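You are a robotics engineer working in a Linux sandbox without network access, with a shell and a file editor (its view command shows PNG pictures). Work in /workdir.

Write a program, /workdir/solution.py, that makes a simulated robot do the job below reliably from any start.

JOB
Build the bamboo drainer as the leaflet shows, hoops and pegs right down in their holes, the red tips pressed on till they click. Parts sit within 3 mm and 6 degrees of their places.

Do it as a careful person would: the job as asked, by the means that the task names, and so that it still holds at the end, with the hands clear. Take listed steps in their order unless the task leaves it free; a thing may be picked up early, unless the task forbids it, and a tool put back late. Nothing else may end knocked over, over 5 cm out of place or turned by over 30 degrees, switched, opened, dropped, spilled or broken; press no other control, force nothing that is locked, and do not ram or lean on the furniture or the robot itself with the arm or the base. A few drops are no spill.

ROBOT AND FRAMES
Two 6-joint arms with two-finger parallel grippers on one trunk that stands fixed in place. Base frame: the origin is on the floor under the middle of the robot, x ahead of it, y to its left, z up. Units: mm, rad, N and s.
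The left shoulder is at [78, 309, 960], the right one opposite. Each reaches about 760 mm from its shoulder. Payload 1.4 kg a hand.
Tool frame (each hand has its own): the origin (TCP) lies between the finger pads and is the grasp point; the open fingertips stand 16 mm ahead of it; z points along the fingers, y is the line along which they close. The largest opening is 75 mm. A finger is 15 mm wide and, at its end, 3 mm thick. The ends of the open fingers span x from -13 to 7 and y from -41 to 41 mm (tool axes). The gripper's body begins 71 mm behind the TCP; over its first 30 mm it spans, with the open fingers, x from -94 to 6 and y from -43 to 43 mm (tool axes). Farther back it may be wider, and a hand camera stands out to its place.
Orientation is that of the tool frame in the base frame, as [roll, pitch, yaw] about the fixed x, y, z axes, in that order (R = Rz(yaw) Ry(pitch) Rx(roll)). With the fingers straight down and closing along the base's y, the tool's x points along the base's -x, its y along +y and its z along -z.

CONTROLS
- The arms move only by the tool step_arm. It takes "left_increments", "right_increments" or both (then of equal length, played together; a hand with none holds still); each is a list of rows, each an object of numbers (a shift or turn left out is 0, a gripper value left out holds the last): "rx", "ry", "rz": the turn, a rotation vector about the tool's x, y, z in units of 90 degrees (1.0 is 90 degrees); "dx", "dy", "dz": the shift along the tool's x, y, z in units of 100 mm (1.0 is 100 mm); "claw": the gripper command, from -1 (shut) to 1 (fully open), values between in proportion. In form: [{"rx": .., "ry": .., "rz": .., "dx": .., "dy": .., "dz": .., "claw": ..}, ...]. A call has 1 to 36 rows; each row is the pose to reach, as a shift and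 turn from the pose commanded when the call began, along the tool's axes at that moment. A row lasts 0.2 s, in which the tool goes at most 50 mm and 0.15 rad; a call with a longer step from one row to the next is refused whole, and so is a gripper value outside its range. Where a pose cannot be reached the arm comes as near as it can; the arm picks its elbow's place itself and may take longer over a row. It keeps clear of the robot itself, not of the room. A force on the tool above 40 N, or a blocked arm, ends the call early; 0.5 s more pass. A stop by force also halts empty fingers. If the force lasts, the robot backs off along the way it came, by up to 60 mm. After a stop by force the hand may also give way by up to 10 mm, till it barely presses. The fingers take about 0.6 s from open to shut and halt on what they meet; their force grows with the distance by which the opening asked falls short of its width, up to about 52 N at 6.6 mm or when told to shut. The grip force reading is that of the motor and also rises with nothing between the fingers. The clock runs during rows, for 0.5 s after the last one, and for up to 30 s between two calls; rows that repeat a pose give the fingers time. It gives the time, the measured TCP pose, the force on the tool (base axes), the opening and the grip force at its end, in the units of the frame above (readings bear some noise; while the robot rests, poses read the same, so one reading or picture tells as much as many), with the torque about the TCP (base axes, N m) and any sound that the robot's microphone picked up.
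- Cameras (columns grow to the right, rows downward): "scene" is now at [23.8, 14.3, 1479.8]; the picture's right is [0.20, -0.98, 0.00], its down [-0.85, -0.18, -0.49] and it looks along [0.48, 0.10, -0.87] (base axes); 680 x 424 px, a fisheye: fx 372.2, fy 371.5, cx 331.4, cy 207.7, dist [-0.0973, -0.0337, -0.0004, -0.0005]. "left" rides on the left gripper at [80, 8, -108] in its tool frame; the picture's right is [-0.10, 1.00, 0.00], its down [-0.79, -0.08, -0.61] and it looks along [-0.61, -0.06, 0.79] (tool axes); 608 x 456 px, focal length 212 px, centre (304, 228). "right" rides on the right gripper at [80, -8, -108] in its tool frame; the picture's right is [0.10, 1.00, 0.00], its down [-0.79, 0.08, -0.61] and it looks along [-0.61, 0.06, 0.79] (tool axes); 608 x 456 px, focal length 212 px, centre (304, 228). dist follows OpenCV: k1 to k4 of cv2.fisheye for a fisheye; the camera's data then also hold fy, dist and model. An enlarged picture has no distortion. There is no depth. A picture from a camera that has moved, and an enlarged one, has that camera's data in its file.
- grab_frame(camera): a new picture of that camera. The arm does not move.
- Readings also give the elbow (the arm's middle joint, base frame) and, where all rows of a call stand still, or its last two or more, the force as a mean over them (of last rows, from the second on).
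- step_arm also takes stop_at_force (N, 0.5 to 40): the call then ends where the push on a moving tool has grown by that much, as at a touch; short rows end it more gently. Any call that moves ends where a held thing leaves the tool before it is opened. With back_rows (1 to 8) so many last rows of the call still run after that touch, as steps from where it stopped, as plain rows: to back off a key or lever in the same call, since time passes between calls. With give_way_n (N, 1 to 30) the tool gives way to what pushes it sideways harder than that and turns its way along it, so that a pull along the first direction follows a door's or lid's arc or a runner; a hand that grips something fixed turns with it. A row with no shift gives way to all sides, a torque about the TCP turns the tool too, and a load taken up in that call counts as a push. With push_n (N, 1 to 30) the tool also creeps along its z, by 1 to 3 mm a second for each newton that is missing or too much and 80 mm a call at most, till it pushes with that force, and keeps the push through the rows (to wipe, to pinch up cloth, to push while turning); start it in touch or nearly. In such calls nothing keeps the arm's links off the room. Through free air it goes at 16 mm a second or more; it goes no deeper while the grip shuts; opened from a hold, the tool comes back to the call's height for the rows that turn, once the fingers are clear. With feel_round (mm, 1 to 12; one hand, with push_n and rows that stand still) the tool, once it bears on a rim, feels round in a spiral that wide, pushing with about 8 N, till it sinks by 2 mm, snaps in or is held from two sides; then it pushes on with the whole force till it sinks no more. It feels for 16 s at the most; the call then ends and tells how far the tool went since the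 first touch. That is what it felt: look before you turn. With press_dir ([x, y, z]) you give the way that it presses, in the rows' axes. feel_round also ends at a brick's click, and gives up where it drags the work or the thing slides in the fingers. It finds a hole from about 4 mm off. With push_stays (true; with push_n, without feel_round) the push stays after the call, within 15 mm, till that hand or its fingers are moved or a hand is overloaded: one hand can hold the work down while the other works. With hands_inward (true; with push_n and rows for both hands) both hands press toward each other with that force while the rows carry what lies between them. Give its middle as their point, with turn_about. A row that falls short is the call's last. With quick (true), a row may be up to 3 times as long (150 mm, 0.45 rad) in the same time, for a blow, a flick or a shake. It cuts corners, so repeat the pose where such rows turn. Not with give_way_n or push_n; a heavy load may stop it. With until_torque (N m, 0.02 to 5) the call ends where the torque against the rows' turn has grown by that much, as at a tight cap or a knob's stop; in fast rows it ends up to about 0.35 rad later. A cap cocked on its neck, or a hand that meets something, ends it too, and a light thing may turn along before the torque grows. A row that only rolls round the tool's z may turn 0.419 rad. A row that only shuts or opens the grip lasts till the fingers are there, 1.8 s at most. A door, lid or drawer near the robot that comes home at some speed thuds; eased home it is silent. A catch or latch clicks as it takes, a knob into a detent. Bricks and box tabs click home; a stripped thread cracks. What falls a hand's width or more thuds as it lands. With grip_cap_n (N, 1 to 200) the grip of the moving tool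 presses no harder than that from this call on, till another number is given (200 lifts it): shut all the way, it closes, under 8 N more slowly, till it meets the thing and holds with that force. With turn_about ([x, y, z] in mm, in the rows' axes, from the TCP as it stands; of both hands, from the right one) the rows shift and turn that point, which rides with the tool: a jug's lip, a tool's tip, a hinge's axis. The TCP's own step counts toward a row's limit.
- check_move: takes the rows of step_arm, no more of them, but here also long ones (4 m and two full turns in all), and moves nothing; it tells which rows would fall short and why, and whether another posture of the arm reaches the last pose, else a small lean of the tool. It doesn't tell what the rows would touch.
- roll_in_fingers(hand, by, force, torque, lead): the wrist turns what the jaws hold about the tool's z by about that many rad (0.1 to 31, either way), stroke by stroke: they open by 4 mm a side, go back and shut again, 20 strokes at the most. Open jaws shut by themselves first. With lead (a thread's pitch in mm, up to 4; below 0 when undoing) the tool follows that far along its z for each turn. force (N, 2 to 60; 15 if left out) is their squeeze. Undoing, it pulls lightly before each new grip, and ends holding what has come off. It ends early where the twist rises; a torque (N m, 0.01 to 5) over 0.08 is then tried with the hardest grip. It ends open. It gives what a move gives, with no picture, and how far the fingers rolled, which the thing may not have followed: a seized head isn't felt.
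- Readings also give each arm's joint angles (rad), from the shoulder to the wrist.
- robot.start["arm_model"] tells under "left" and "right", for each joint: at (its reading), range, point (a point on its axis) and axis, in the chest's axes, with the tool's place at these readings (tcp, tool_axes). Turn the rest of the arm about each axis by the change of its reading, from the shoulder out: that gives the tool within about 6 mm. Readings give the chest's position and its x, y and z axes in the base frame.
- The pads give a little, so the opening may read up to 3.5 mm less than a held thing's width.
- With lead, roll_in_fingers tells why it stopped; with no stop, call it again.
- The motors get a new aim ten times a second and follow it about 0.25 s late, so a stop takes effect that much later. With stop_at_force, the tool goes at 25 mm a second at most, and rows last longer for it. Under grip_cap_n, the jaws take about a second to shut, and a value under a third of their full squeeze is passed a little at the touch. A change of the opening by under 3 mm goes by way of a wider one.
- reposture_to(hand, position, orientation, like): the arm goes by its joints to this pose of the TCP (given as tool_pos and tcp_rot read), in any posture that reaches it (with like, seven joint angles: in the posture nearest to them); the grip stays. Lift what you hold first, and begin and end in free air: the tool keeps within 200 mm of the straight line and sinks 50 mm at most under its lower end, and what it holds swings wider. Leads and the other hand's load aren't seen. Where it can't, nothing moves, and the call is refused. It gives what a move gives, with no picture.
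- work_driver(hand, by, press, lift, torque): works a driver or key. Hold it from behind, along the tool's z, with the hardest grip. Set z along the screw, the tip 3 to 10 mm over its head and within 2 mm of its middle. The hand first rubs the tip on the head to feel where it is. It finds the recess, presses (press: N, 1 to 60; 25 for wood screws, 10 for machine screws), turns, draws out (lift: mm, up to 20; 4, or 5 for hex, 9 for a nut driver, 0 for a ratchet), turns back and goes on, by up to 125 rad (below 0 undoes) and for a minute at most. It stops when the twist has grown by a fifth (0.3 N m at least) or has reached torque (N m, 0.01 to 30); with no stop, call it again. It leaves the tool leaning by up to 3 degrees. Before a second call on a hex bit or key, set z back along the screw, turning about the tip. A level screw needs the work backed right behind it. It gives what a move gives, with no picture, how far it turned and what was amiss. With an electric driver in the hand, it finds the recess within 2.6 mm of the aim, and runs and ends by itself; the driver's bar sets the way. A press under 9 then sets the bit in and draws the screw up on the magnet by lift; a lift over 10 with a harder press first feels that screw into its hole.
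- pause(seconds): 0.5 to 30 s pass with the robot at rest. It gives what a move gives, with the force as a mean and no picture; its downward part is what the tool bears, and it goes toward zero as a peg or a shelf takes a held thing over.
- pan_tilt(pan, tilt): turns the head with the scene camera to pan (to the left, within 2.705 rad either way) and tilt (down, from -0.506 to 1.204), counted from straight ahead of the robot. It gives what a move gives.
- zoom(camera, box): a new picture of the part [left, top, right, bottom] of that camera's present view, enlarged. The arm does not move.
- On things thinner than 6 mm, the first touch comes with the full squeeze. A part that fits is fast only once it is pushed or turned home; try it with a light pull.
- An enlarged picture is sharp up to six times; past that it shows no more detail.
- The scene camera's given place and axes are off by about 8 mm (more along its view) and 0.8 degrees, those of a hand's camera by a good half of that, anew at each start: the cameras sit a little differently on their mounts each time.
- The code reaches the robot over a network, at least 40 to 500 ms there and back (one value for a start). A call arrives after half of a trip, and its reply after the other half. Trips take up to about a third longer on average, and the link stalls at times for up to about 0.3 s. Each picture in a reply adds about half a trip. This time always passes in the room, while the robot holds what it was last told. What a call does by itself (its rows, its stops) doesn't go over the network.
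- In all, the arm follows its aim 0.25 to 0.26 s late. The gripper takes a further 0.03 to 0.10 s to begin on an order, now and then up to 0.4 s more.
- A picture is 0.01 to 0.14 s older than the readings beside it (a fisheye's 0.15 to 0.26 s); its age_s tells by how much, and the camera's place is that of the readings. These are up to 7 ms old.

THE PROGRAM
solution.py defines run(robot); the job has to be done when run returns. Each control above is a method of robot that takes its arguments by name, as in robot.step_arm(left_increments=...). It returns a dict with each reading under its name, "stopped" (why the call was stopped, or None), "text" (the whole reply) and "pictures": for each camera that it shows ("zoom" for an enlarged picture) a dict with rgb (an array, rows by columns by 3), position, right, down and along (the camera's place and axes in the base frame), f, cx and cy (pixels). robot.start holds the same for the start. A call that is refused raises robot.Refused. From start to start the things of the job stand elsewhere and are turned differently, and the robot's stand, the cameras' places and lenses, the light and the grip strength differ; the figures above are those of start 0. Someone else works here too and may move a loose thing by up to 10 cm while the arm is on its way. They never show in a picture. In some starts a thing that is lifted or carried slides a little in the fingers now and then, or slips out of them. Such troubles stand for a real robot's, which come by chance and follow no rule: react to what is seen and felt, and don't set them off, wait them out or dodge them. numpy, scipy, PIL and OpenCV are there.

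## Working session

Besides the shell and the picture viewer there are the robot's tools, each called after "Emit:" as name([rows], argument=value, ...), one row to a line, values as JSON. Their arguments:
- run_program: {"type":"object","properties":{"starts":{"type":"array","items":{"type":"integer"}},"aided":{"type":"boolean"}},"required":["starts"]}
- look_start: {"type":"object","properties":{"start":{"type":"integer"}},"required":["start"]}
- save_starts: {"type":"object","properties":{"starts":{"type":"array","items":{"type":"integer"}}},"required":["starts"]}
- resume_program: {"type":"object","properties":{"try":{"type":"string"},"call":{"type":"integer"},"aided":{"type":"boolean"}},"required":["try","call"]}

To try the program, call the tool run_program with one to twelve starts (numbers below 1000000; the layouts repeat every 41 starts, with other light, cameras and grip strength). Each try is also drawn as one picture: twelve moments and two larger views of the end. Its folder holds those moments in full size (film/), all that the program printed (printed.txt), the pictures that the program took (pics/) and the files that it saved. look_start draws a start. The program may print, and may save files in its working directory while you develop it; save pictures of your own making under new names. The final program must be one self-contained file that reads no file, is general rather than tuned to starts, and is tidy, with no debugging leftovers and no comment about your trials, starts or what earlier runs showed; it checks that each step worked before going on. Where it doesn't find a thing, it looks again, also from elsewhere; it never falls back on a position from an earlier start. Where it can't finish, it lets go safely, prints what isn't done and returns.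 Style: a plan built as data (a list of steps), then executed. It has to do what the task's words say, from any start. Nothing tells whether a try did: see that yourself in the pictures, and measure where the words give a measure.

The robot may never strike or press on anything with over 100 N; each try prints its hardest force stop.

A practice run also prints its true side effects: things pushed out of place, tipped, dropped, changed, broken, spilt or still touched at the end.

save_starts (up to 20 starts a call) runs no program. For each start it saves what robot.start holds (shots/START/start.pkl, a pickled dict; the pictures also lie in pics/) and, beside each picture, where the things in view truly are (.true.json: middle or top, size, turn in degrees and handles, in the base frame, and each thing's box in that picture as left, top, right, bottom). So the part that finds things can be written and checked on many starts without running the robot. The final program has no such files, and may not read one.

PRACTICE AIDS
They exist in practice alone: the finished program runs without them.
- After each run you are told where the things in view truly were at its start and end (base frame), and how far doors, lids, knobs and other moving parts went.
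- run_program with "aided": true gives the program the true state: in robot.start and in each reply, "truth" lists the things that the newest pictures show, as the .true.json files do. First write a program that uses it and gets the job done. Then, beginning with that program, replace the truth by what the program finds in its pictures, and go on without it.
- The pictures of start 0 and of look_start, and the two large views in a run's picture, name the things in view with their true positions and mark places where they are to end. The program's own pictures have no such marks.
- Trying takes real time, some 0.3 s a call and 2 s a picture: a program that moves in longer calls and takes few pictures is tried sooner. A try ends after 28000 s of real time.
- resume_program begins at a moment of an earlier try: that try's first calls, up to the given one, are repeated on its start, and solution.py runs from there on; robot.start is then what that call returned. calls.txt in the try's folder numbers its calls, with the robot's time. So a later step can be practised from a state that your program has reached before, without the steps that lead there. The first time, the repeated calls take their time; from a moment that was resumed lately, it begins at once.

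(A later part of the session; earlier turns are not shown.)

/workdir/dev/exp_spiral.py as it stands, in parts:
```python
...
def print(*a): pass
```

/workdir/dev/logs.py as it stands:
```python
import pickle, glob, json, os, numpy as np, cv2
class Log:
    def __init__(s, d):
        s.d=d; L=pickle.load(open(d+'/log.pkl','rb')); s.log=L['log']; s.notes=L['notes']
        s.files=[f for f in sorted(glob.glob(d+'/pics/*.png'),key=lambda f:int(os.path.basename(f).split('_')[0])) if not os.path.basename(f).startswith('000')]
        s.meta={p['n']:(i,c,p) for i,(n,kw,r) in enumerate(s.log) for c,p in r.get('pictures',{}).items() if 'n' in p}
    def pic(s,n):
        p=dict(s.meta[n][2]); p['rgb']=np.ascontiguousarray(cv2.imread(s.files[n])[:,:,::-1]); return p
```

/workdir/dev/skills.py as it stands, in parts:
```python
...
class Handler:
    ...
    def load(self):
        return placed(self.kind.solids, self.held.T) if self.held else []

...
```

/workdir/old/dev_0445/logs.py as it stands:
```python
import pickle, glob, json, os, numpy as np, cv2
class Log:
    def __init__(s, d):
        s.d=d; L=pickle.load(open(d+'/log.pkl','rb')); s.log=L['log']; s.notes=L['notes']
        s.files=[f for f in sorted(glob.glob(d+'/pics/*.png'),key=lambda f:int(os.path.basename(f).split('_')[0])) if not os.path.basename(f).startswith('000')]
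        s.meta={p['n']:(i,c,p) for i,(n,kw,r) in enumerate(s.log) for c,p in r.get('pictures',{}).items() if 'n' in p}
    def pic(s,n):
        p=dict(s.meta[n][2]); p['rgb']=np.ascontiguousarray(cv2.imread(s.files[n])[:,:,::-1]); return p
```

Emit:
run_program(starts=[55,46,42,43,47,51], aided=true)

```text
start 55: the program ran to its end; ended at 572 s after 425 calls; force stops 0; side effects: none; picture: runs/029_start55/film.png
truly, at the start (base frame, mm): drainer base middle [561.0, -21.0, 758.0], turned 97.0 degrees; tall plate hoop middle [524.0, 306.0, 801.0], turned -92.0 degrees; tall plate hoop middle [521.0, 218.0, 801.0], turned -92.0 degrees; low plate hoop middle [525.0, 350.0, 783.0], turned -92.0 degrees; low plate hoop middle [522.0, 262.0, 783.0], turned -92.0 degrees; cutlery cup middle [679.0, 343.0, 805.0], turned 91.0 degrees; cup divider middle [640.0, 264.0, 815.0], turned -60.0 degrees; short cup peg middle [551.0, -380.0, 790.0], turned -79.0 degrees; peg tip middle [464.0, -309.0, 770.0], turned -156.0 degrees; peg tip middle [500.0, -405.0, 770.0], turned -126.0 degrees; peg tip middle [422.0, -335.0, 770.0], turned 101.0 degrees; peg tip middle [436.0, -404.0, 770.0], turned 101.0 degrees; peg packing middle [524.0, -350.0, 750.0], turned -79.0 degrees; hoop packing middle [583.0, 282.0, 750.0], turned -92.0 degrees
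truly, at the end (base frame, mm): drainer base middle [561.0, -21.0, 758.0], turned 97.0 degrees; tall plate hoop middle [770.0, -80.0, 786.0], turned 176.0 degrees; tall plate hoop middle [579.0, -157.0, 805.0], turned -83.0 degrees; low plate hoop middle [525.0, 350.0, 783.0], turned -92.0 degrees; low plate hoop middle [522.0, 262.0, 783.0], turned -92.0 degrees; cutlery cup middle [679.0, 343.0, 805.0], turned 90.0 degrees; cup divider middle [640.0, 264.0, 815.0], turned -60.0 degrees; long cup peg middle [601.0, -299.0, 810.0], turned -79.0 degrees; long cup peg middle [614.0, -368.0, 810.0], turned -79.0 degrees; short cup peg middle [537.0, -312.0, 790.0], turned -79.0 degrees; short cup peg middle [551.0, -380.0, 790.0], turned -79.0 degrees; peg tip middle [464.0, -309.0, 770.0], turned -156.0 degrees; peg tip middle [500.0, -405.0, 770.0], turned -126.0 degrees; peg tip middle [422.0, -335.0, 770.0], turned 101.0 degrees; peg tip middle [436.0, -404.0, 770.0], turned 101.0 degrees
Once more: the held thing has left the tool.
Once more: the hand does not see the tall hoop where it was.
Once more: the hand does not see the tall hoop where it was.
Once more: the hand does not see the tall hoop where it was.
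Once more: the hand does not see the tall hoop where it was.
Once more: the hand does not see the tall hoop where it was.
Once more: the hand does not see the tall hoop where it was.
Once more: the hand does not see the tall hoop where it was.
numpy.linalg.LinAlgError: Matrix is not positive definite

start 46: the program ran to its end; ended at 739 s after 425 calls; force stops 0; side effects: none; picture: runs/029_start46/film.png
truly, at the start (base frame, mm): drainer base middle [422.0, 27.0, 758.0], turned -23.0 degrees; tall plate hoop middle [358.0, 356.0, 801.0], turned -75.0 degrees; tall plate hoop middle [380.0, 271.0, 801.0], turned -75.0 degrees; low plate hoop middle [346.0, 399.0, 783.0], turned -75.0 degrees; low plate hoop middle [369.0, 314.0, 783.0], turned -75.0 degrees; cutlery cup middle [438.0, 421.0, 805.0], turned 111.0 degrees; cup divider middle [505.0, 326.0, 815.0], turned -75.0 degrees; long cup peg middle [484.0, -258.0, 810.0], turned -85.0 degrees; long cup peg middle [489.0, -328.0, 810.0], turned -85.0 degrees; short cup peg middle [419.0, -263.0, 790.0], turned -85.0 degrees; short cup peg middle [425.0, -333.0, 790.0], turned -85.0 degrees; peg tip middle [339.0, -239.0, 770.0], turned 110.0 degrees; peg tip middle [360.0, -338.0, 770.0], turned 95.0 degrees; peg tip middle [289.0, -266.0, 770.0], turned 94.0 degrees; peg tip middle [308.0, -342.0, 770.0], turned 95.0 degrees; peg packing middle [402.0, -300.0, 750.0], turned -85.0 degrees
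truly, at the end (base frame, mm): drainer base middle [422.0, 27.0, 758.0], turned -23.0 degrees; tall plate hoop middle [339.0, 329.0, 794.0], turned 36.0 degrees; tall plate hoop middle [322.0, 70.0, 805.0], turned 157.0 degrees; low plate hoop middle [346.0, 400.0, 783.0], turned -75.0 degrees; low plate hoop middle [369.0, 315.0, 783.0], turned -75.0 degrees; cutlery cup middle [438.0, 421.0, 805.0], turned 111.0 degrees; cup divider middle [505.0, 326.0, 815.0], turned -75.0 degrees; long cup peg middle [484.0, -258.0, 810.0], turned -85.0 degrees; long cup peg middle [489.0, -328.0, 810.0], turned -85.0 degrees; short cup peg middle [419.0, -263.0, 790.0], turned -85.0 degrees; short cup peg middle [425.0, -333.0, 790.0], turned -85.0 degrees; peg tip middle [339.0, -239.0, 770.0], turned 110.0 degrees; peg tip middle [360.0, -338.0, 770.0], turned 95.0 degrees; peg tip middle [289.0, -266.0, 770.0], turned 94.0 degrees; peg tip middle [308.0, -342.0, 770.0], turned 95.0 degrees
Once more: the held thing has left the tool.
Once more: the fingers closed to 0 mm on the tall hoop.
Once more: the hand does not see the tall hoop where it was.
Once more: the hand does not see the tall hoop where it was.
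Once more: the hand does not see the tall hoop where it was.
Once more: the hand does not see the tall hoop where it was.
Once more: the hand does not see the tall hoop where it was.
Once more: the hand does not see the tall hoop where it was.
Stopped: the hand does not see the tall hoop where it was.
Not done: step 2, a tall hoop.
Not done: step 3, a low hoop.
Not done: step 3, a low hoop.
Not done: step 4, a cup.
Not done: step 5, a divider.
Not done: step 6, a long peg.
Not done: step 6, a long peg.
Not done: step 7, a short peg.
Not done: step 7, a short peg.
Not done: step 8, a red tip.
Not done: step 8, a red tip.
Not done: step 8, a red tip.
Not done: step 8, a red tip.

start 42: the program ran to its end; ended at 1141 s after 534 calls; force stops 0; side effects: none; picture: runs/029_start42/film.png
truly, at the start (base frame, mm): drainer base middle [487.0, -4.0, 758.0], turned 42.0 degrees; tall plate hoop middle [435.0, 306.0, 801.0], turned -87.0 degrees; tall plate hoop middle [440.0, 218.0, 801.0], turned -87.0 degrees; low plate hoop middle [433.0, 350.0, 783.0], turned -87.0 degrees; low plate hoop middle [437.0, 262.0, 783.0], turned -87.0 degrees; cutlery cup middle [596.0, 329.0, 805.0], turned 62.0 degrees; cup divider middle [573.0, 246.0, 815.0], turned -87.0 degrees; long cup peg middle [569.0, -325.0, 810.0], turned -101.0 degrees; long cup peg middle [555.0, -394.0, 810.0], turned -101.0 degrees; short cup peg middle [505.0, -313.0, 790.0], turned -101.0 degrees; short cup peg middle [492.0, -382.0, 790.0], turned -101.0 degrees; peg tip middle [469.0, -284.0, 770.0], turned 114.0 degrees; peg tip middle [428.0, -389.0, 770.0], turned -98.0 degrees; peg tip middle [426.0, -291.0, 770.0], turned 16.0 degrees; peg tip middle [377.0,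 -360.0, 770.0], turned 79.0 degrees; peg packing middle [479.0, -344.0, 750.0], turned -101.0 degrees
truly, at the end (base frame, mm): drainer base middle [487.0, -4.0, 758.0], turned 42.0 degrees; tall plate hoop middle [384.0, -96.0, 805.0], turned -138.0 degrees; tall plate hoop middle [408.0, -75.0, 805.0], turned -138.0 degrees; low plate hoop middle [456.0, -32.0, 787.0], turned -138.0 degrees; low plate hoop middle [432.0, -53.0, 787.0], turned -138.0 degrees; cutlery cup middle [579.0, 80.0, 810.0], turned 54.0 degrees; cup divider middle [712.0, 200.0, 759.0], turned -15.0 degrees; long cup peg middle [569.0, -325.0, 810.0], turned -101.0 degrees; long cup peg middle [555.0, -394.0, 810.0], turned -101.0 degrees; short cup peg middle [505.0, -313.0, 790.0], turned -101.0 degrees; short cup peg middle [492.0, -382.0, 790.0], turned -101.0 degrees; peg tip middle [428.0, -389.0, 770.0], turned -98.0 degrees; peg tip middle [426.0, -291.0, 770.0], turned 16.0 degrees; peg tip middle [377.0, -360.0, 770.0], turned 79.0 degrees
Once more: the held thing has left the tool.
Once more: the held thing has left the tool.
Once more: the fingers closed to 0 mm on the divider.
Once more: stopped in row 4 (left hand): the arm was blocked (hand on something outside).
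Once more: the fingers closed to 0 mm on the divider.
Once more: the fingers closed to 0 mm on the divider.
Once more: the fingers closed to 0 mm on the divider.
Once more: the hand does not see the base where it was.
Once more: the hand does not see the base where it was.
Once more: the left arm does not reach that far.
Stopped: the left arm does not reach that far.
Not done: step 5, a divider.
Not done: step 6, a long peg.
Not done: step 6, a long peg.
Not done: step 7, a short peg.
Not done: step 7, a short peg.
Not done: step 8, a red tip.
Not done: step 8, a red tip.
Not done: step 8, a red tip.
Not done: step 8, a red tip.

start 43: the program ran to its end; ended at 529 s after 477 calls; force stops 0; side effects: none; picture: runs/029_start43/film.png
truly, at the start (base frame, mm): drainer base middle [431.0, 0.0, 758.0], turned -174.0 degrees; tall plate hoop middle [338.0, 257.0, 801.0], turned -80.0 degrees; tall plate hoop middle [353.0, 170.0, 801.0], turned -80.0 degrees; low plate hoop middle [331.0, 301.0, 783.0], turned -80.0 degrees; low plate hoop middle [345.0, 214.0, 783.0], turned -80.0 degrees; cutlery cup middle [473.0, 326.0, 805.0], turned -64.0 degrees; cup divider middle [458.0, 218.0, 815.0], turned 3.0 degrees; long cup peg middle [473.0, -320.0, 810.0], turned -83.0 degrees; long cup peg middle [482.0, -390.0, 810.0], turned -83.0 degrees; short cup peg middle [409.0, -329.0, 790.0], turned -83.0 degrees; short cup peg middle [418.0, -398.0, 790.0], turned -83.0 degrees; peg tip middle [347.0, -309.0, 770.0], turned 22.0 degrees; peg tip middle [379.0, -420.0, 770.0], turned 73.0 degrees; peg tip middle [293.0, -343.0, 770.0], turned 97.0 degrees; peg tip middle [302.0, -413.0, 770.0], turned 97.0 degrees; hoop packing middle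 [401.0, 246.0, 750.0], turned -80.0 degrees
truly, at the end (base frame, mm): drainer base middle [431.0, 0.0, 758.0], turned -174.0 degrees; tall plate hoop middle [338.0, 255.0, 801.0], turned -80.0 degrees; tall plate hoop middle [568.0, 15.0, 805.0], turned -174.0 degrees; low plate hoop middle [331.0, 301.0, 783.0], turned -80.0 degrees; low plate hoop middle [345.0, 214.0, 783.0], turned -80.0 degrees; cutlery cup middle [473.0, 326.0, 805.0], turned -64.0 degrees; cup divider middle [458.0, 218.0, 815.0], turned 3.0 degrees; long cup peg middle [473.0, -320.0, 810.0], turned -83.0 degrees; long cup peg middle [482.0, -390.0, 810.0], turned -83.0 degrees; short cup peg middle [409.0, -329.0, 790.0], turned -83.0 degrees; short cup peg middle [418.0, -398.0, 790.0], turned -83.0 degrees; peg tip middle [347.0, -309.0, 770.0], turned 22.0 degrees; peg tip middle [379.0, -420.0, 770.0], turned 73.0 degrees; peg tip middle [293.0, -343.0, 770.0], turned 97.0 degrees; peg tip middle [302.0, -413.0, 770.0], turned 97.0 degrees; peg packing middle [393.0, -366.0, 750.0], turned -83.0 degrees
Once more: the held thing has left the tool.
Once more: the hand does not see the tall hoop where it was.
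Once more: the hand does not see the tall hoop where it was.
Once more: the hand does not see the tall hoop where it was.
Once more: the hand does not see the tall hoop where it was.
Once more: the hand does not see the tall hoop where it was.
Once more: the hand does not see the tall hoop where it was.
Once more: the hand does not see the tall hoop where it was.
Stopped: the hand does not see the tall hoop where it was.
Not done: step 2, a tall hoop.
Not done: step 3, a low hoop.
Not done: step 3, a low hoop.
Not done: step 4, a cup.
Not done: step 5, a divider.
Not done: step 6, a long peg.
Not done: step 6, a long peg.
Not done: step 7, a short peg.
Not done: step 7, a short peg.
Not done: step 8, a red tip.
Not done: step 8, a red tip.
Not done: step 8, a red tip.
Not done: step 8, a red tip.

start 47: the program ran to its end; ended at 980 s after 456 calls; force stops 0; side effects: none; picture: runs/029_start47/film.png
truly, at the start (base frame, mm): drainer base middle [453.0, 76.0, 758.0], turned -124.0 degrees; tall plate hoop middle [413.0, 413.0, 801.0], turned -87.0 degrees; tall plate hoop middle [419.0, 325.0, 801.0], turned -87.0 degrees; low plate hoop middle [411.0, 457.0, 783.0], turned -87.0 degrees; low plate hoop middle [416.0, 369.0, 783.0], turned -87.0 degrees; cutlery cup middle [560.0, 460.0, 805.0], turned -96.0 degrees; cup divider middle [580.0, 349.0, 815.0], turned 153.0 degrees; long cup peg middle [572.0, -222.0, 810.0], turned -100.0 degrees; long cup peg middle [559.0, -291.0, 810.0], turned -100.0 degrees; short cup peg middle [508.0, -210.0, 790.0], turned -100.0 degrees; short cup peg middle [495.0, -279.0, 790.0], turned -100.0 degrees; peg tip middle [471.0, -181.0, 770.0], turned -19.0 degrees; peg tip middle [431.0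, -268.0, 770.0], turned 80.0 degrees; peg tip middle [408.0, -185.0, 770.0], turned 107.0 degrees; peg tip middle [380.0, -259.0, 770.0], turned 80.0 degrees; peg packing middle [482.0, -241.0, 750.0], turned -100.0 degrees
truly, at the end (base frame, mm): drainer base middle [453.0, 76.0, 758.0], turned -124.0 degrees; tall plate hoop middle [529.0, 191.0, 805.0], turned -124.0 degrees; tall plate hoop middle [512.0, 164.0, 805.0], turned -124.0 degrees; low plate hoop middle [494.0, 138.0, 787.0], turned -124.0 degrees; low plate hoop middle [476.0, 111.0, 787.0], turned -124.0 degrees; cutlery cup middle [385.0, -27.0, 810.0], turned -159.0 degrees; cup divider middle [384.0, -27.0, 824.0], turned 55.0 degrees; long cup peg middle [493.0, 43.0, 814.0], turned -62.0 degrees; long cup peg middle [476.0, -104.0, 747.0], turned -76.0 degrees; short cup peg middle [506.0, -210.0, 790.0], turned -100.0 degrees; short cup peg middle [494.0, -279.0, 790.0], turned -100.0 degrees; peg tip middle [470.0, -181.0, 770.0], turned -19.0 degrees; peg tip middle [430.0, -268.0, 770.0], turned 80.0 degrees; peg tip middle [407.0, -185.0, 770.0], turned 106.0 degrees; peg tip middle [378.0, -258.0, 770.0], turned 80.0 degrees
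Once more: the held thing has left the tool.
Once more: neither hand can bring the long peg to its place.
Once more: neither hand can bring the long peg to its place.
Once more: neither hand can bring the long peg to its place.
Once more: neither hand can bring the long peg to its place.
Once more: neither hand can bring the long peg to its place.
Once more: neither hand can bring the long peg to its place.
Once more: neither hand can bring the long peg to its place.
Stopped: neither hand can bring the long peg to its place.
Not done: step 6, a long peg.
Not done: step 7, a short peg.
Not done: step 7, a short peg.
Not done: step 8, a red tip.
Not done: step 8, a red tip.
Not done: step 8, a red tip.
Not done: step 8, a red tip.

start 51: the program ran to its end; ended at 1403 s after 822 calls; force stops 0; side effects: none; picture: runs/029_start51/film.png
truly, at the start (base frame, mm): drainer base middle [483.0, 67.0, 758.0], turned -91.0 degrees; tall plate hoop middle [458.0, 393.0, 801.0], turned -81.0 degrees; tall plate hoop middle [471.0, 306.0, 801.0], turned -81.0 degrees; low plate hoop middle [451.0, 437.0, 783.0], turned -81.0 degrees; low plate hoop middle [465.0, 350.0, 783.0], turned -81.0 degrees; cutlery cup middle [557.0, 435.0, 805.0], turned -162.0 degrees; cup divider middle [571.0, 361.0, 815.0], turned 111.0 degrees; long cup peg middle [569.0, -182.0, 810.0], turned -82.0 degrees; long cup peg middle [579.0, -251.0, 810.0], turned -82.0 degrees; short cup peg middle [505.0, -192.0, 790.0], turned -82.0 degrees; short cup peg middle [515.0, -261.0, 790.0], turned -82.0 degrees; peg tip middle [440.0, -201.0, 770.0], turned 98.0 degrees; peg tip middle [446.0, -301.0, 770.0], turned -30.0 degrees; peg tip middle [402.0, -207.0, 770.0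], turned 63.0 degrees; peg tip middle [410.0, -309.0, 770.0], turned 104.0 degrees; hoop packing middle [521.0, 381.0, 750.0], turned -81.0 degrees
truly, at the end (base frame, mm): drainer base middle [483.0, 67.0, 758.0], turned -91.0 degrees; tall plate hoop middle [486.0, 207.0, 805.0], turned -91.0 degrees; tall plate hoop middle [485.0, 173.0, 805.0], turned -91.0 degrees; low plate hoop middle [485.0, 141.0, 787.0], turned -91.0 degrees; low plate hoop middle [484.0, 109.0, 787.0], turned -91.0 degrees; cutlery cup middle [483.0, -58.0, 810.0], turned 102.0 degrees; cup divider middle [484.0, -58.0, 824.0], turned 88.0 degrees; long cup peg middle [535.0, 61.0, 814.0], turned -57.0 degrees; long cup peg middle [533.0, -6.0, 814.0], turned -70.0 degrees; short cup peg middle [434.0, -4.0, 794.0], turned 144.0 degrees; short cup peg middle [435.0, 63.0, 794.0], turned 168.0 degrees; peg tip middle [435.0, 63.0, 843.0], turned -77.0 degrees; peg tip middle [535.0, 61.0, 883.0], turned 64.0 degrees; peg tip middle [434.0, -4.0, 843.0], turned 107.0 degrees; peg tip middle [533.0, -6.0, 883.0], turned 99.0 degrees
Once more: the held thing has left the tool.
Once more: the held thing has left the tool.
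Once more: the held thing has left the tool.
Once more: the hand does not see the red tip where it was.
The drainer is built.
```

```bash
cd /workdir; for s in 43 46 55; do echo == $s; n=$(grep -n "retreat DROP" runs/029_start$s/trace.txt | head -1 | cut -d: -f1); tail -n +$n runs/029_start$s/trace.txt | head -24 | cut -c1-150; done; tail -12 runs/029_start55/trace.txt; cat dev/ov.py
```

```text
== 43
100  retreat DROP tall hoop low [338 255 776]
101   opening 16.5 grip 0.0
102   opening 0.1 grip 37.6
102  retreat Trouble: the held thing has left the tool
103   opening 24.1 grip 0.0
113  SEARCH tall hoop 130.0 Bench [219 273 794][-0.2 -0.0 1.0]
113 TAKE tall hoop [352 168 801] lean 33 left 
115    fit pic 58 solids 40 sup 0.86 n 370 moved [-1.9 0.2 0.8][0.4 0.4 -0.2]
117    fit pic 59 solids 40 sup 0.88 n 327 moved [0.2 -0.6 -0.2][0.0 0.1 -0.0]
118   settle True [-1.6 1.1 -2.5][0.6 -0.2 -0.1]
118   slack [2 3] [-0.5 0.1 -3.0 3.1 -0.3 -0.5]
119   settle True [-0.5 -0.8 1.5][-0.1 -0.3 -0.3]
120   opening 4.6 grip 54.2
123    fit pic 60 solids 13 sup 0.91 n 164 moved [1.7 0.9 -0.9][0.3 0.5 0.2]
123 FIT [-138.2 0.0 -18.0] base [0.0 0.0 1.0]
125    fit pic 61 solids 13 sup 0.91 n 125 moved [-0.1 0.1 -0.0][-0.1 -0.0 -0.0]
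125    fit pic 61 solids 14 sup 0.93 n 199 moved [2.0 0.3 0.1][0.3 -0.0 0.1]
125   look  ERR [-0.3 1.5 -0.7] tilt true 3 mine 3
127    fit pic 62 solids 13 sup 0.94 n 137 moved [-0.0 -0.0 -0.0][0.0 -0.0 -0.0]
127    fit pic 62 solids 14 sup 0.92 n 188 moved [-0.8 0.9 2.3][0.2 -0.1 0.1]
127   look  ERR [-0.0 0.8 -2.0] tilt true 1 mine 1
129    fit pic 63 solids 13 sup 0.91 n 147 moved [-0.0 0.1 -0.0][0.0 -0.0 0.0]
129    fit pic 63 solids 14 sup 0.89 n 181 moved [0.1 0.5 -0.8][0.1 -0.0 0.0]
129   look  ERR [0.8 0.5 -1.7] tilt true 1 mine 1
== 46
 95  retreat DROP tall hoop top [355 358 897]
 96   !! ['heard: thud'] None
 96   opening 16.4 grip 0.0
 97   opening 0.0 grip 37.6
 97  retreat Trouble: the held thing has left the tool
 98   opening 23.7 grip 0.2
104  SEARCH tall hoop 130.0 Bench [370 231 786][0.1 -0.2 1.0]
104 TAKE tall hoop [379 273 792] lean 5 left 
106    fit pic 52 solids 40 sup 0.71 n 341 moved [-0.4 -0.4 -0.3][0.0 -0.3 -0.3]
108    fit pic 53 solids 40 sup 0.69 n 360 moved [-0.5 0.2 0.2][0.1 0.0 -0.1]
108   settle True [1.1 -0.9 2.1][0.0 0.1 0.2]
109   settle True [-0.3 0.6 -0.6][-0.1 0.1 0.0]
110   opening 4.1 grip 53.0
110   slack [3] [-0.4 -0.1 -1.6 2.7 0.3 -1.3]
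113    fit pic 54 solids 13 sup 0.88 n 138 moved [0.4 0.5 -1.1][0.0 0.1 0.1]
113 FIT [-106.2 0.0 -18.0] base [0.0 0.0 1.0]
115    fit pic 55 solids 13 sup 0.85 n 99 moved [-0.2 -0.1 0.3][-0.0 0.0 -0.1]
115    fit pic 55 solids 14 sup 0.88 n 293 moved [0.4 -1.4 0.4][0.2 0.1 -0.1]
115   look  ERR [0.3 -0.1 -1.5] tilt true 1 mine 0
117    fit pic 56 solids 13 sup 0.93 n 106 moved [-0.1 -0.1 0.1][0.0 -0.0 -0.1]
117    fit pic 56 solids 14 sup 0.94 n 216 moved [-0.8 1.1 -0.1][0.2 -0.2 0.2]
117   look  ERR [0.3 -0.6 -1.1] tilt true 1 mine 0
119    fit pic 57 solids 13 sup 0.93 n 106 moved [-0.0 0.1 0.1][0.0 -0.0 -0.0]
119    fit pic 57 solids 14 sup 0.94 n 210 moved [-0.1 1.1 0.2][0.2 0.0 0.0]
== 55
100  retreat DROP tall hoop mid [598 125 898]
101   opening 16.4 grip 0.0
102   opening 0.0 grip 38.4
102  retreat Trouble: the held thing has left the tool
103   opening 23.9 grip 0.0
103   slack [2] [-0.3 -0.9 3.5 -0.7 -0.5 -0.0]
110  SEARCH tall hoop 130.0 Bench [735 -21 791][-0.7 0.3 0.7]
110 TAKE tall hoop [735 -21 791] lean 63 right TUMBLED [-0.7 0.3 0.7]
113    fit pic 57 solids 13 sup 0.37 n 200 moved [8.9 1.4 -0.2][0.2 5.6 2.0]
114    fit pic 58 solids 13 sup 0.37 n 109 moved [-0.8 -0.0 0.1][0.1 -0.4 0.0]
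114  WHOLE False
114  retreat Trouble: the hand does not see the tall hoop where it was
139  SEARCH tall hoop 130.0 Arm [744 54 800][-0.5 0.0 0.8]
147  SEARCH tall hoop 130.0 Bench [782 -76 773][-0.9 0.1 0.3]
147 TAKE tall hoop [782 -76 773] lean 58 right TUMBLED [-0.9 0.1 0.3]
149    fit pic 89 solids 13 sup 0.30 n 177 moved [-3.2 0.2 -0.0][3.0 -4.3 0.3]
150    fit pic 90 solids 13 sup 0.30 n 135 moved [0.5 1.2 -0.4][-0.0 0.1 -0.1]
150  WHOLE False
150  retreat Trouble: the hand does not see the tall hoop where it was
175  SEARCH tall hoop 130.0 Arm [742 -48 806][-0.4 0.0 0.9]
182  SEARCH tall hoop 130.0 Bench [822 -78 754][-1.0 0.1 -0.0]
182 TAKE tall hoop [523 221 811] lean 59 left 
184    fit pic 121 solids 40 sup 0.90 n 257 moved [-0.1 -2.1 -1.0][0.2 0.0 -0.2]
186    fit pic 122 solids 40 sup 0.88 n 279 moved [0.7 0.0 0.1][0.0 0.0 -0.1]
    fit = align(view, body, self.bodies([thing] + thing.contents) + eye.in_the_way(), own_axes(T, likely),
                thing.kind.height / 2 * UP, tries=30 if is_level else 100)
  File "solution.py", line 1906, in align
    f = _align(view, body, others, likely, pivot, tries, swell)
  File "solution.py", line 463, in align
    scatter = np.linalg.cholesky(np.linalg.inv(J.T @ J / (len(J) * play ** 2) + np.eye(7)))
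    r = gufunc(a, signature=signature)
    raise LinAlgError("Matrix is not positive definite")
numpy.linalg.LinAlgError: Matrix is not positive definite

# overlay: ov.py RUN out.png cols width pic...
import sys; sys.path.insert(0,'dev')
from logs import Log; from mont import mont; import cv2, numpy as np, glob
L=Log(glob.glob('runs/'+sys.argv[1]+'*')[0]); ims=[]
for n in sys.argv[5:]:
    raw=n.endswith('r'); n=int(n.rstrip('r')); im=L.pic(n)['rgb'].copy(); k=0
    for x in L.notes:
        if x[1]=='fit' and x[2]==n and not raw:
            for p in x[3]: cv2.circle(im,(int((p[0]-.5)*8),int((p[1]-.5)*8)),8,[(0,255,0),(0,255,255),(0,80,255),(255,0,255)][k%4],-1,cv2.LINE_AA,3)
            k+=1
    cv2.putText(im,str(n),(5,30),0,.8,(255,255,0),2); ims.append(im)
mont(ims,sys.argv[2],int(sys.argv[3]),int(sys.argv[4]) or None,False)
```

```bash
cd /workdir; cat dev/logs.py dev/rec.py; python3 - <<'E'
import sys; sys.path.insert(0,'dev')
from logs import Log
for s,a,b in ((43,100,114),(46,95,105),(55,100,114)):
    L=Log(f'runs/029_start{s}')
    print(s,[(i,x[0],x[2].get('pictures',{}).get('zoom',{}).get('n')) for i,x in enumerate(L.log) if a<=i<=b and x[0]=='zoom'])
    for t in L.log[b][2].get('truth',[]) or L.log[b-1][2].get('truth',[]):
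        if 'tall' in t['name']: print(t)
E
ls runs/029_start43 | head; ls runs/029_start43/pics | head -3
```

```text
import pickle, glob, json, os, numpy as np, cv2
class Log:
    def __init__(s, d):
        s.d=d; L=pickle.load(open(d+'/log.pkl','rb')); s.log=L['log']; s.notes=L['notes']
        s.files=[f for f in sorted(glob.glob(d+'/pics/*.png'),key=lambda f:int(os.path.basename(f).split('_')[0])) if not os.path.basename(f).startswith('000')]
        s.meta={p['n']:(i,c,p) for i,(n,kw,r) in enumerate(s.log) for c,p in r.get('pictures',{}).items() if 'n' in p}
    def pic(s,n):
        p=dict(s.meta[n][2]); p['rgb']=np.ascontiguousarray(cv2.imread(s.files[n])[:,:,::-1]); return p


# ---------------------------------------------------------------- dev recorder
import pickle as _pk, time as _tm
class Rec:
    def __init__(self, robot):
        self._r = robot; self.start = robot.start; self.Refused = robot.Refused; self.log = []; self.npic = 0; self.notes = []
        self.log.append(('start', {}, self._strip(robot.start, False)))
    def _strip(self, r, count=True):
        o = {k: v for k, v in r.items() if k != 'pictures'}
        o['pictures'] = {}
        for c, p in r.get('pictures', {}).items():
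            o['pictures'][c] = {k: v for k, v in p.items() if k != 'rgb'}
            if count:
                o['pictures'][c]['n'] = p['n'] = self.npic; self.npic += 1
        return o
    def __getattr__(self, name):
        f = getattr(self._r, name)
        def call(**kw):
            try:
                r = f(**kw)
            except self.Refused as e:
                self.log.append((name, kw, {'refused': str(e)})); raise
            self.log.append((name, kw, self._strip(r)))
            return r
        return call
    def note(self, *a):
        self.notes.append((len(self.log) - 1,) + a)
    def save(self):
        _pk.dump({'log': self.log, 'notes': self.notes}, open('log.pkl', 'wb'))
43 [(107, 'zoom', 52), (108, 'zoom', 53), (109, 'zoom', 54), (110, 'zoom', 55), (111, 'zoom', 56), (112, 'zoom', 57), (114, 'zoom', 58)]
{'name': 'tall plate hoop', 'centre': [338.0, 255.0, 801.0], 'size': [6.0, 98.0, 116.0], 'yaw': -80.0, 'tilt': 2, 'foot_top_z': [743.0, 859.0]}
{'name': 'tall plate hoop', 'centre': [353.0, 170.0, 801.0], 'size': [6.0, 98.0, 116.0], 'yaw': -80.0, 'tilt': 0, 'foot_top_z': [743.0, 859.0]}
46 [(100, 'zoom', 48), (101, 'zoom', 49), (102, 'zoom', 50), (103, 'zoom', 51), (105, 'zoom', 52)]
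{'name': 'tall plate hoop', 'centre': [339.0, 329.0, 794.0], 'size': [6.0, 98.0, 116.0], 'yaw': 36.0, 'tilt': 82, 'foot_top_z': [755.0, 834.0]}
{'name': 'tall plate hoop', 'centre': [380.0, 271.0, 801.0], 'size': [6.0, 98.0, 116.0], 'yaw': -75.0, 'tilt': 0, 'foot_top_z': [743.0, 859.0]}
55 [(105, 'zoom', 52), (106, 'zoom', 53), (107, 'zoom', 54), (108, 'zoom', 55), (109, 'zoom', 56), (112, 'zoom', 57), (113, 'zoom', 58), (114, 'zoom', 59)]
{'name': 'tall plate hoop', 'centre': [770.0, -80.0, 786.0], 'size': [6.0, 98.0, 116.0], 'yaw': 176.0, 'tilt': 143, 'foot_top_z': [738.0, 834.0]}
{'name': 'tall plate hoop', 'centre': [521.0, 218.0, 801.0], 'size': [6.0, 98.0, 116.0], 'yaw': -92.0, 'tilt': 0, 'foot_top_z': [743.0, 859.0]}
calls.txt
film
film.png
log.pkl
pics
printed.txt
solution.py
trace.txt
000_left.json
000_left.png
000_right.json
```

```bash
cd /workdir; python3 dev/ov.py 029_start43 /tmp/a.png 3 400 52 55 56 57; python3 dev/ov.py 029_start46 /tmp/b.png 3 400 50 51r 52r;  python3 dev/ov.py 029_start55 /tmp/c.png 3 400 55r 56 58; python3 - <<'E'
import cv2,numpy as np
ims=[cv2.imread(f'/tmp/{x}.png') for x in 'abc']; w=max(i.shape[1] for i in ims)
cv2.imwrite('/tmp/d.png',np.vstack([np.pad(i,((0,0),(0,w-i.shape[1]),(0,0))) for i in ims]))
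E
```

```text
(no output)
```

View /tmp/d.png

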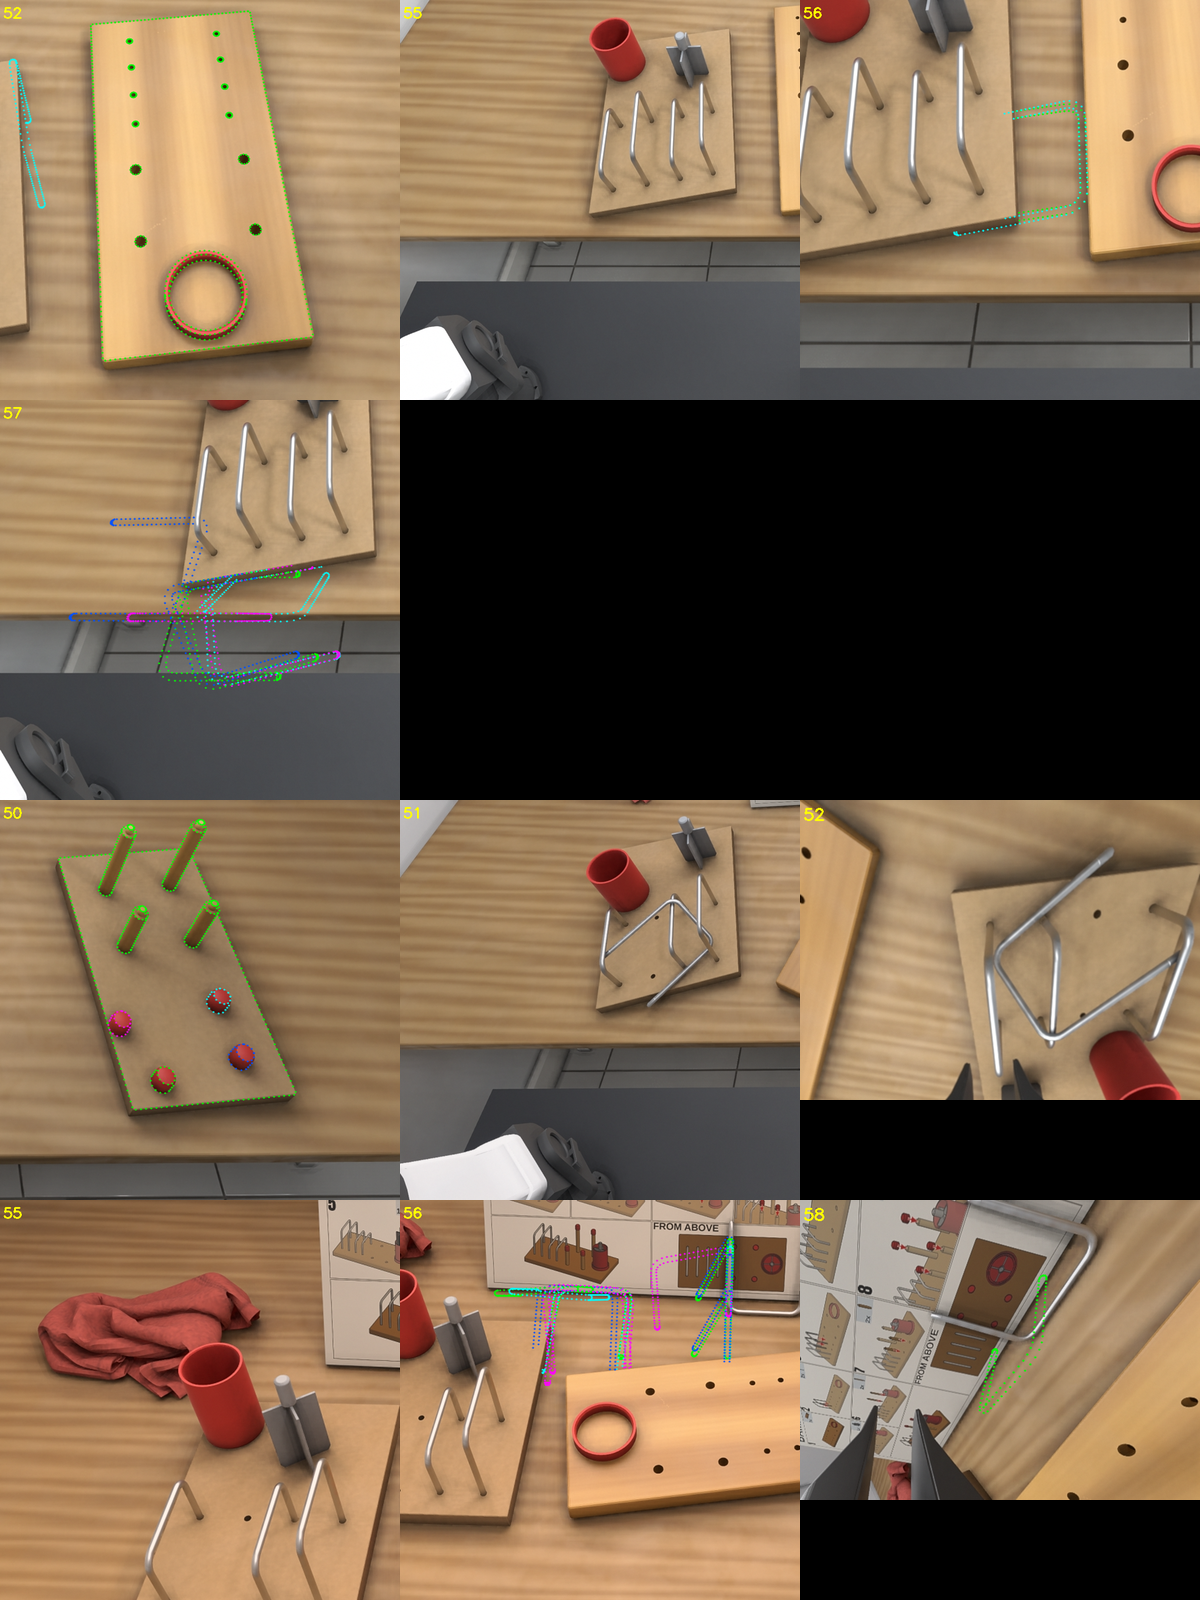

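```bash
cd /workdir; ls -d runs/0[12]* | wc -l; grep -H "SLID\|left the tool\|leaves\|slip" runs/0{1,2}*/trace.txt | grep -v "^runs/029" | awk -F'[][]' '{split($2,v," "); if ($0 !~ /SLID/ || v[3]<-5 || v[3]>5) print}' | cut -c1-190; grep -l -i "slip\|slid" runs/*/calls.txt runs/*/printed.txt | head -20
```

```text
81
runs/022_start6/trace.txt:258   !! ['stopped in row 10 (left hand): the held thing left the tool; the commanded pose is now the measured one'] stopped in row 10 (left hand): the held thing l
runs/022_start6/trace.txt:258  retreat 10 (left hand): the held thing left the tool; the commanded pose is now the measured one
runs/027_start2/trace.txt:136   SLID [1.3 -3.5 -5.7][1.6 4.5 -0.4] sup 0.91
```

```bash
cd /workdir; python3 - <<'E'
import sys,glob,pickle,re,collections
C=collections.Counter()
for d in sorted(glob.glob('runs/0*/log.pkl')):
    try: L=pickle.load(open(d,'rb'))['log']
    except Exception as e: continue
    for i,(n,kw,r) in enumerate(L):
        s=r.get('stopped'); h=r.get('heard')
        if s and 'blocked' not in s and 'force' not in s: print(d,i,s[:200])
        if h and 'snap' not in str(h) and not d.startswith('runs/029'): print(d,i,'heard',h)
E
python3 dev/ov.py 029_start43 /tmp/a.png 1 0 53
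```

```text
runs/022_start6/log.pkl 257 stopped in row 10 (left hand): the held thing left the tool; the commanded pose is now the measured one
runs/023_start2/log.pkl 592 heard thud
```

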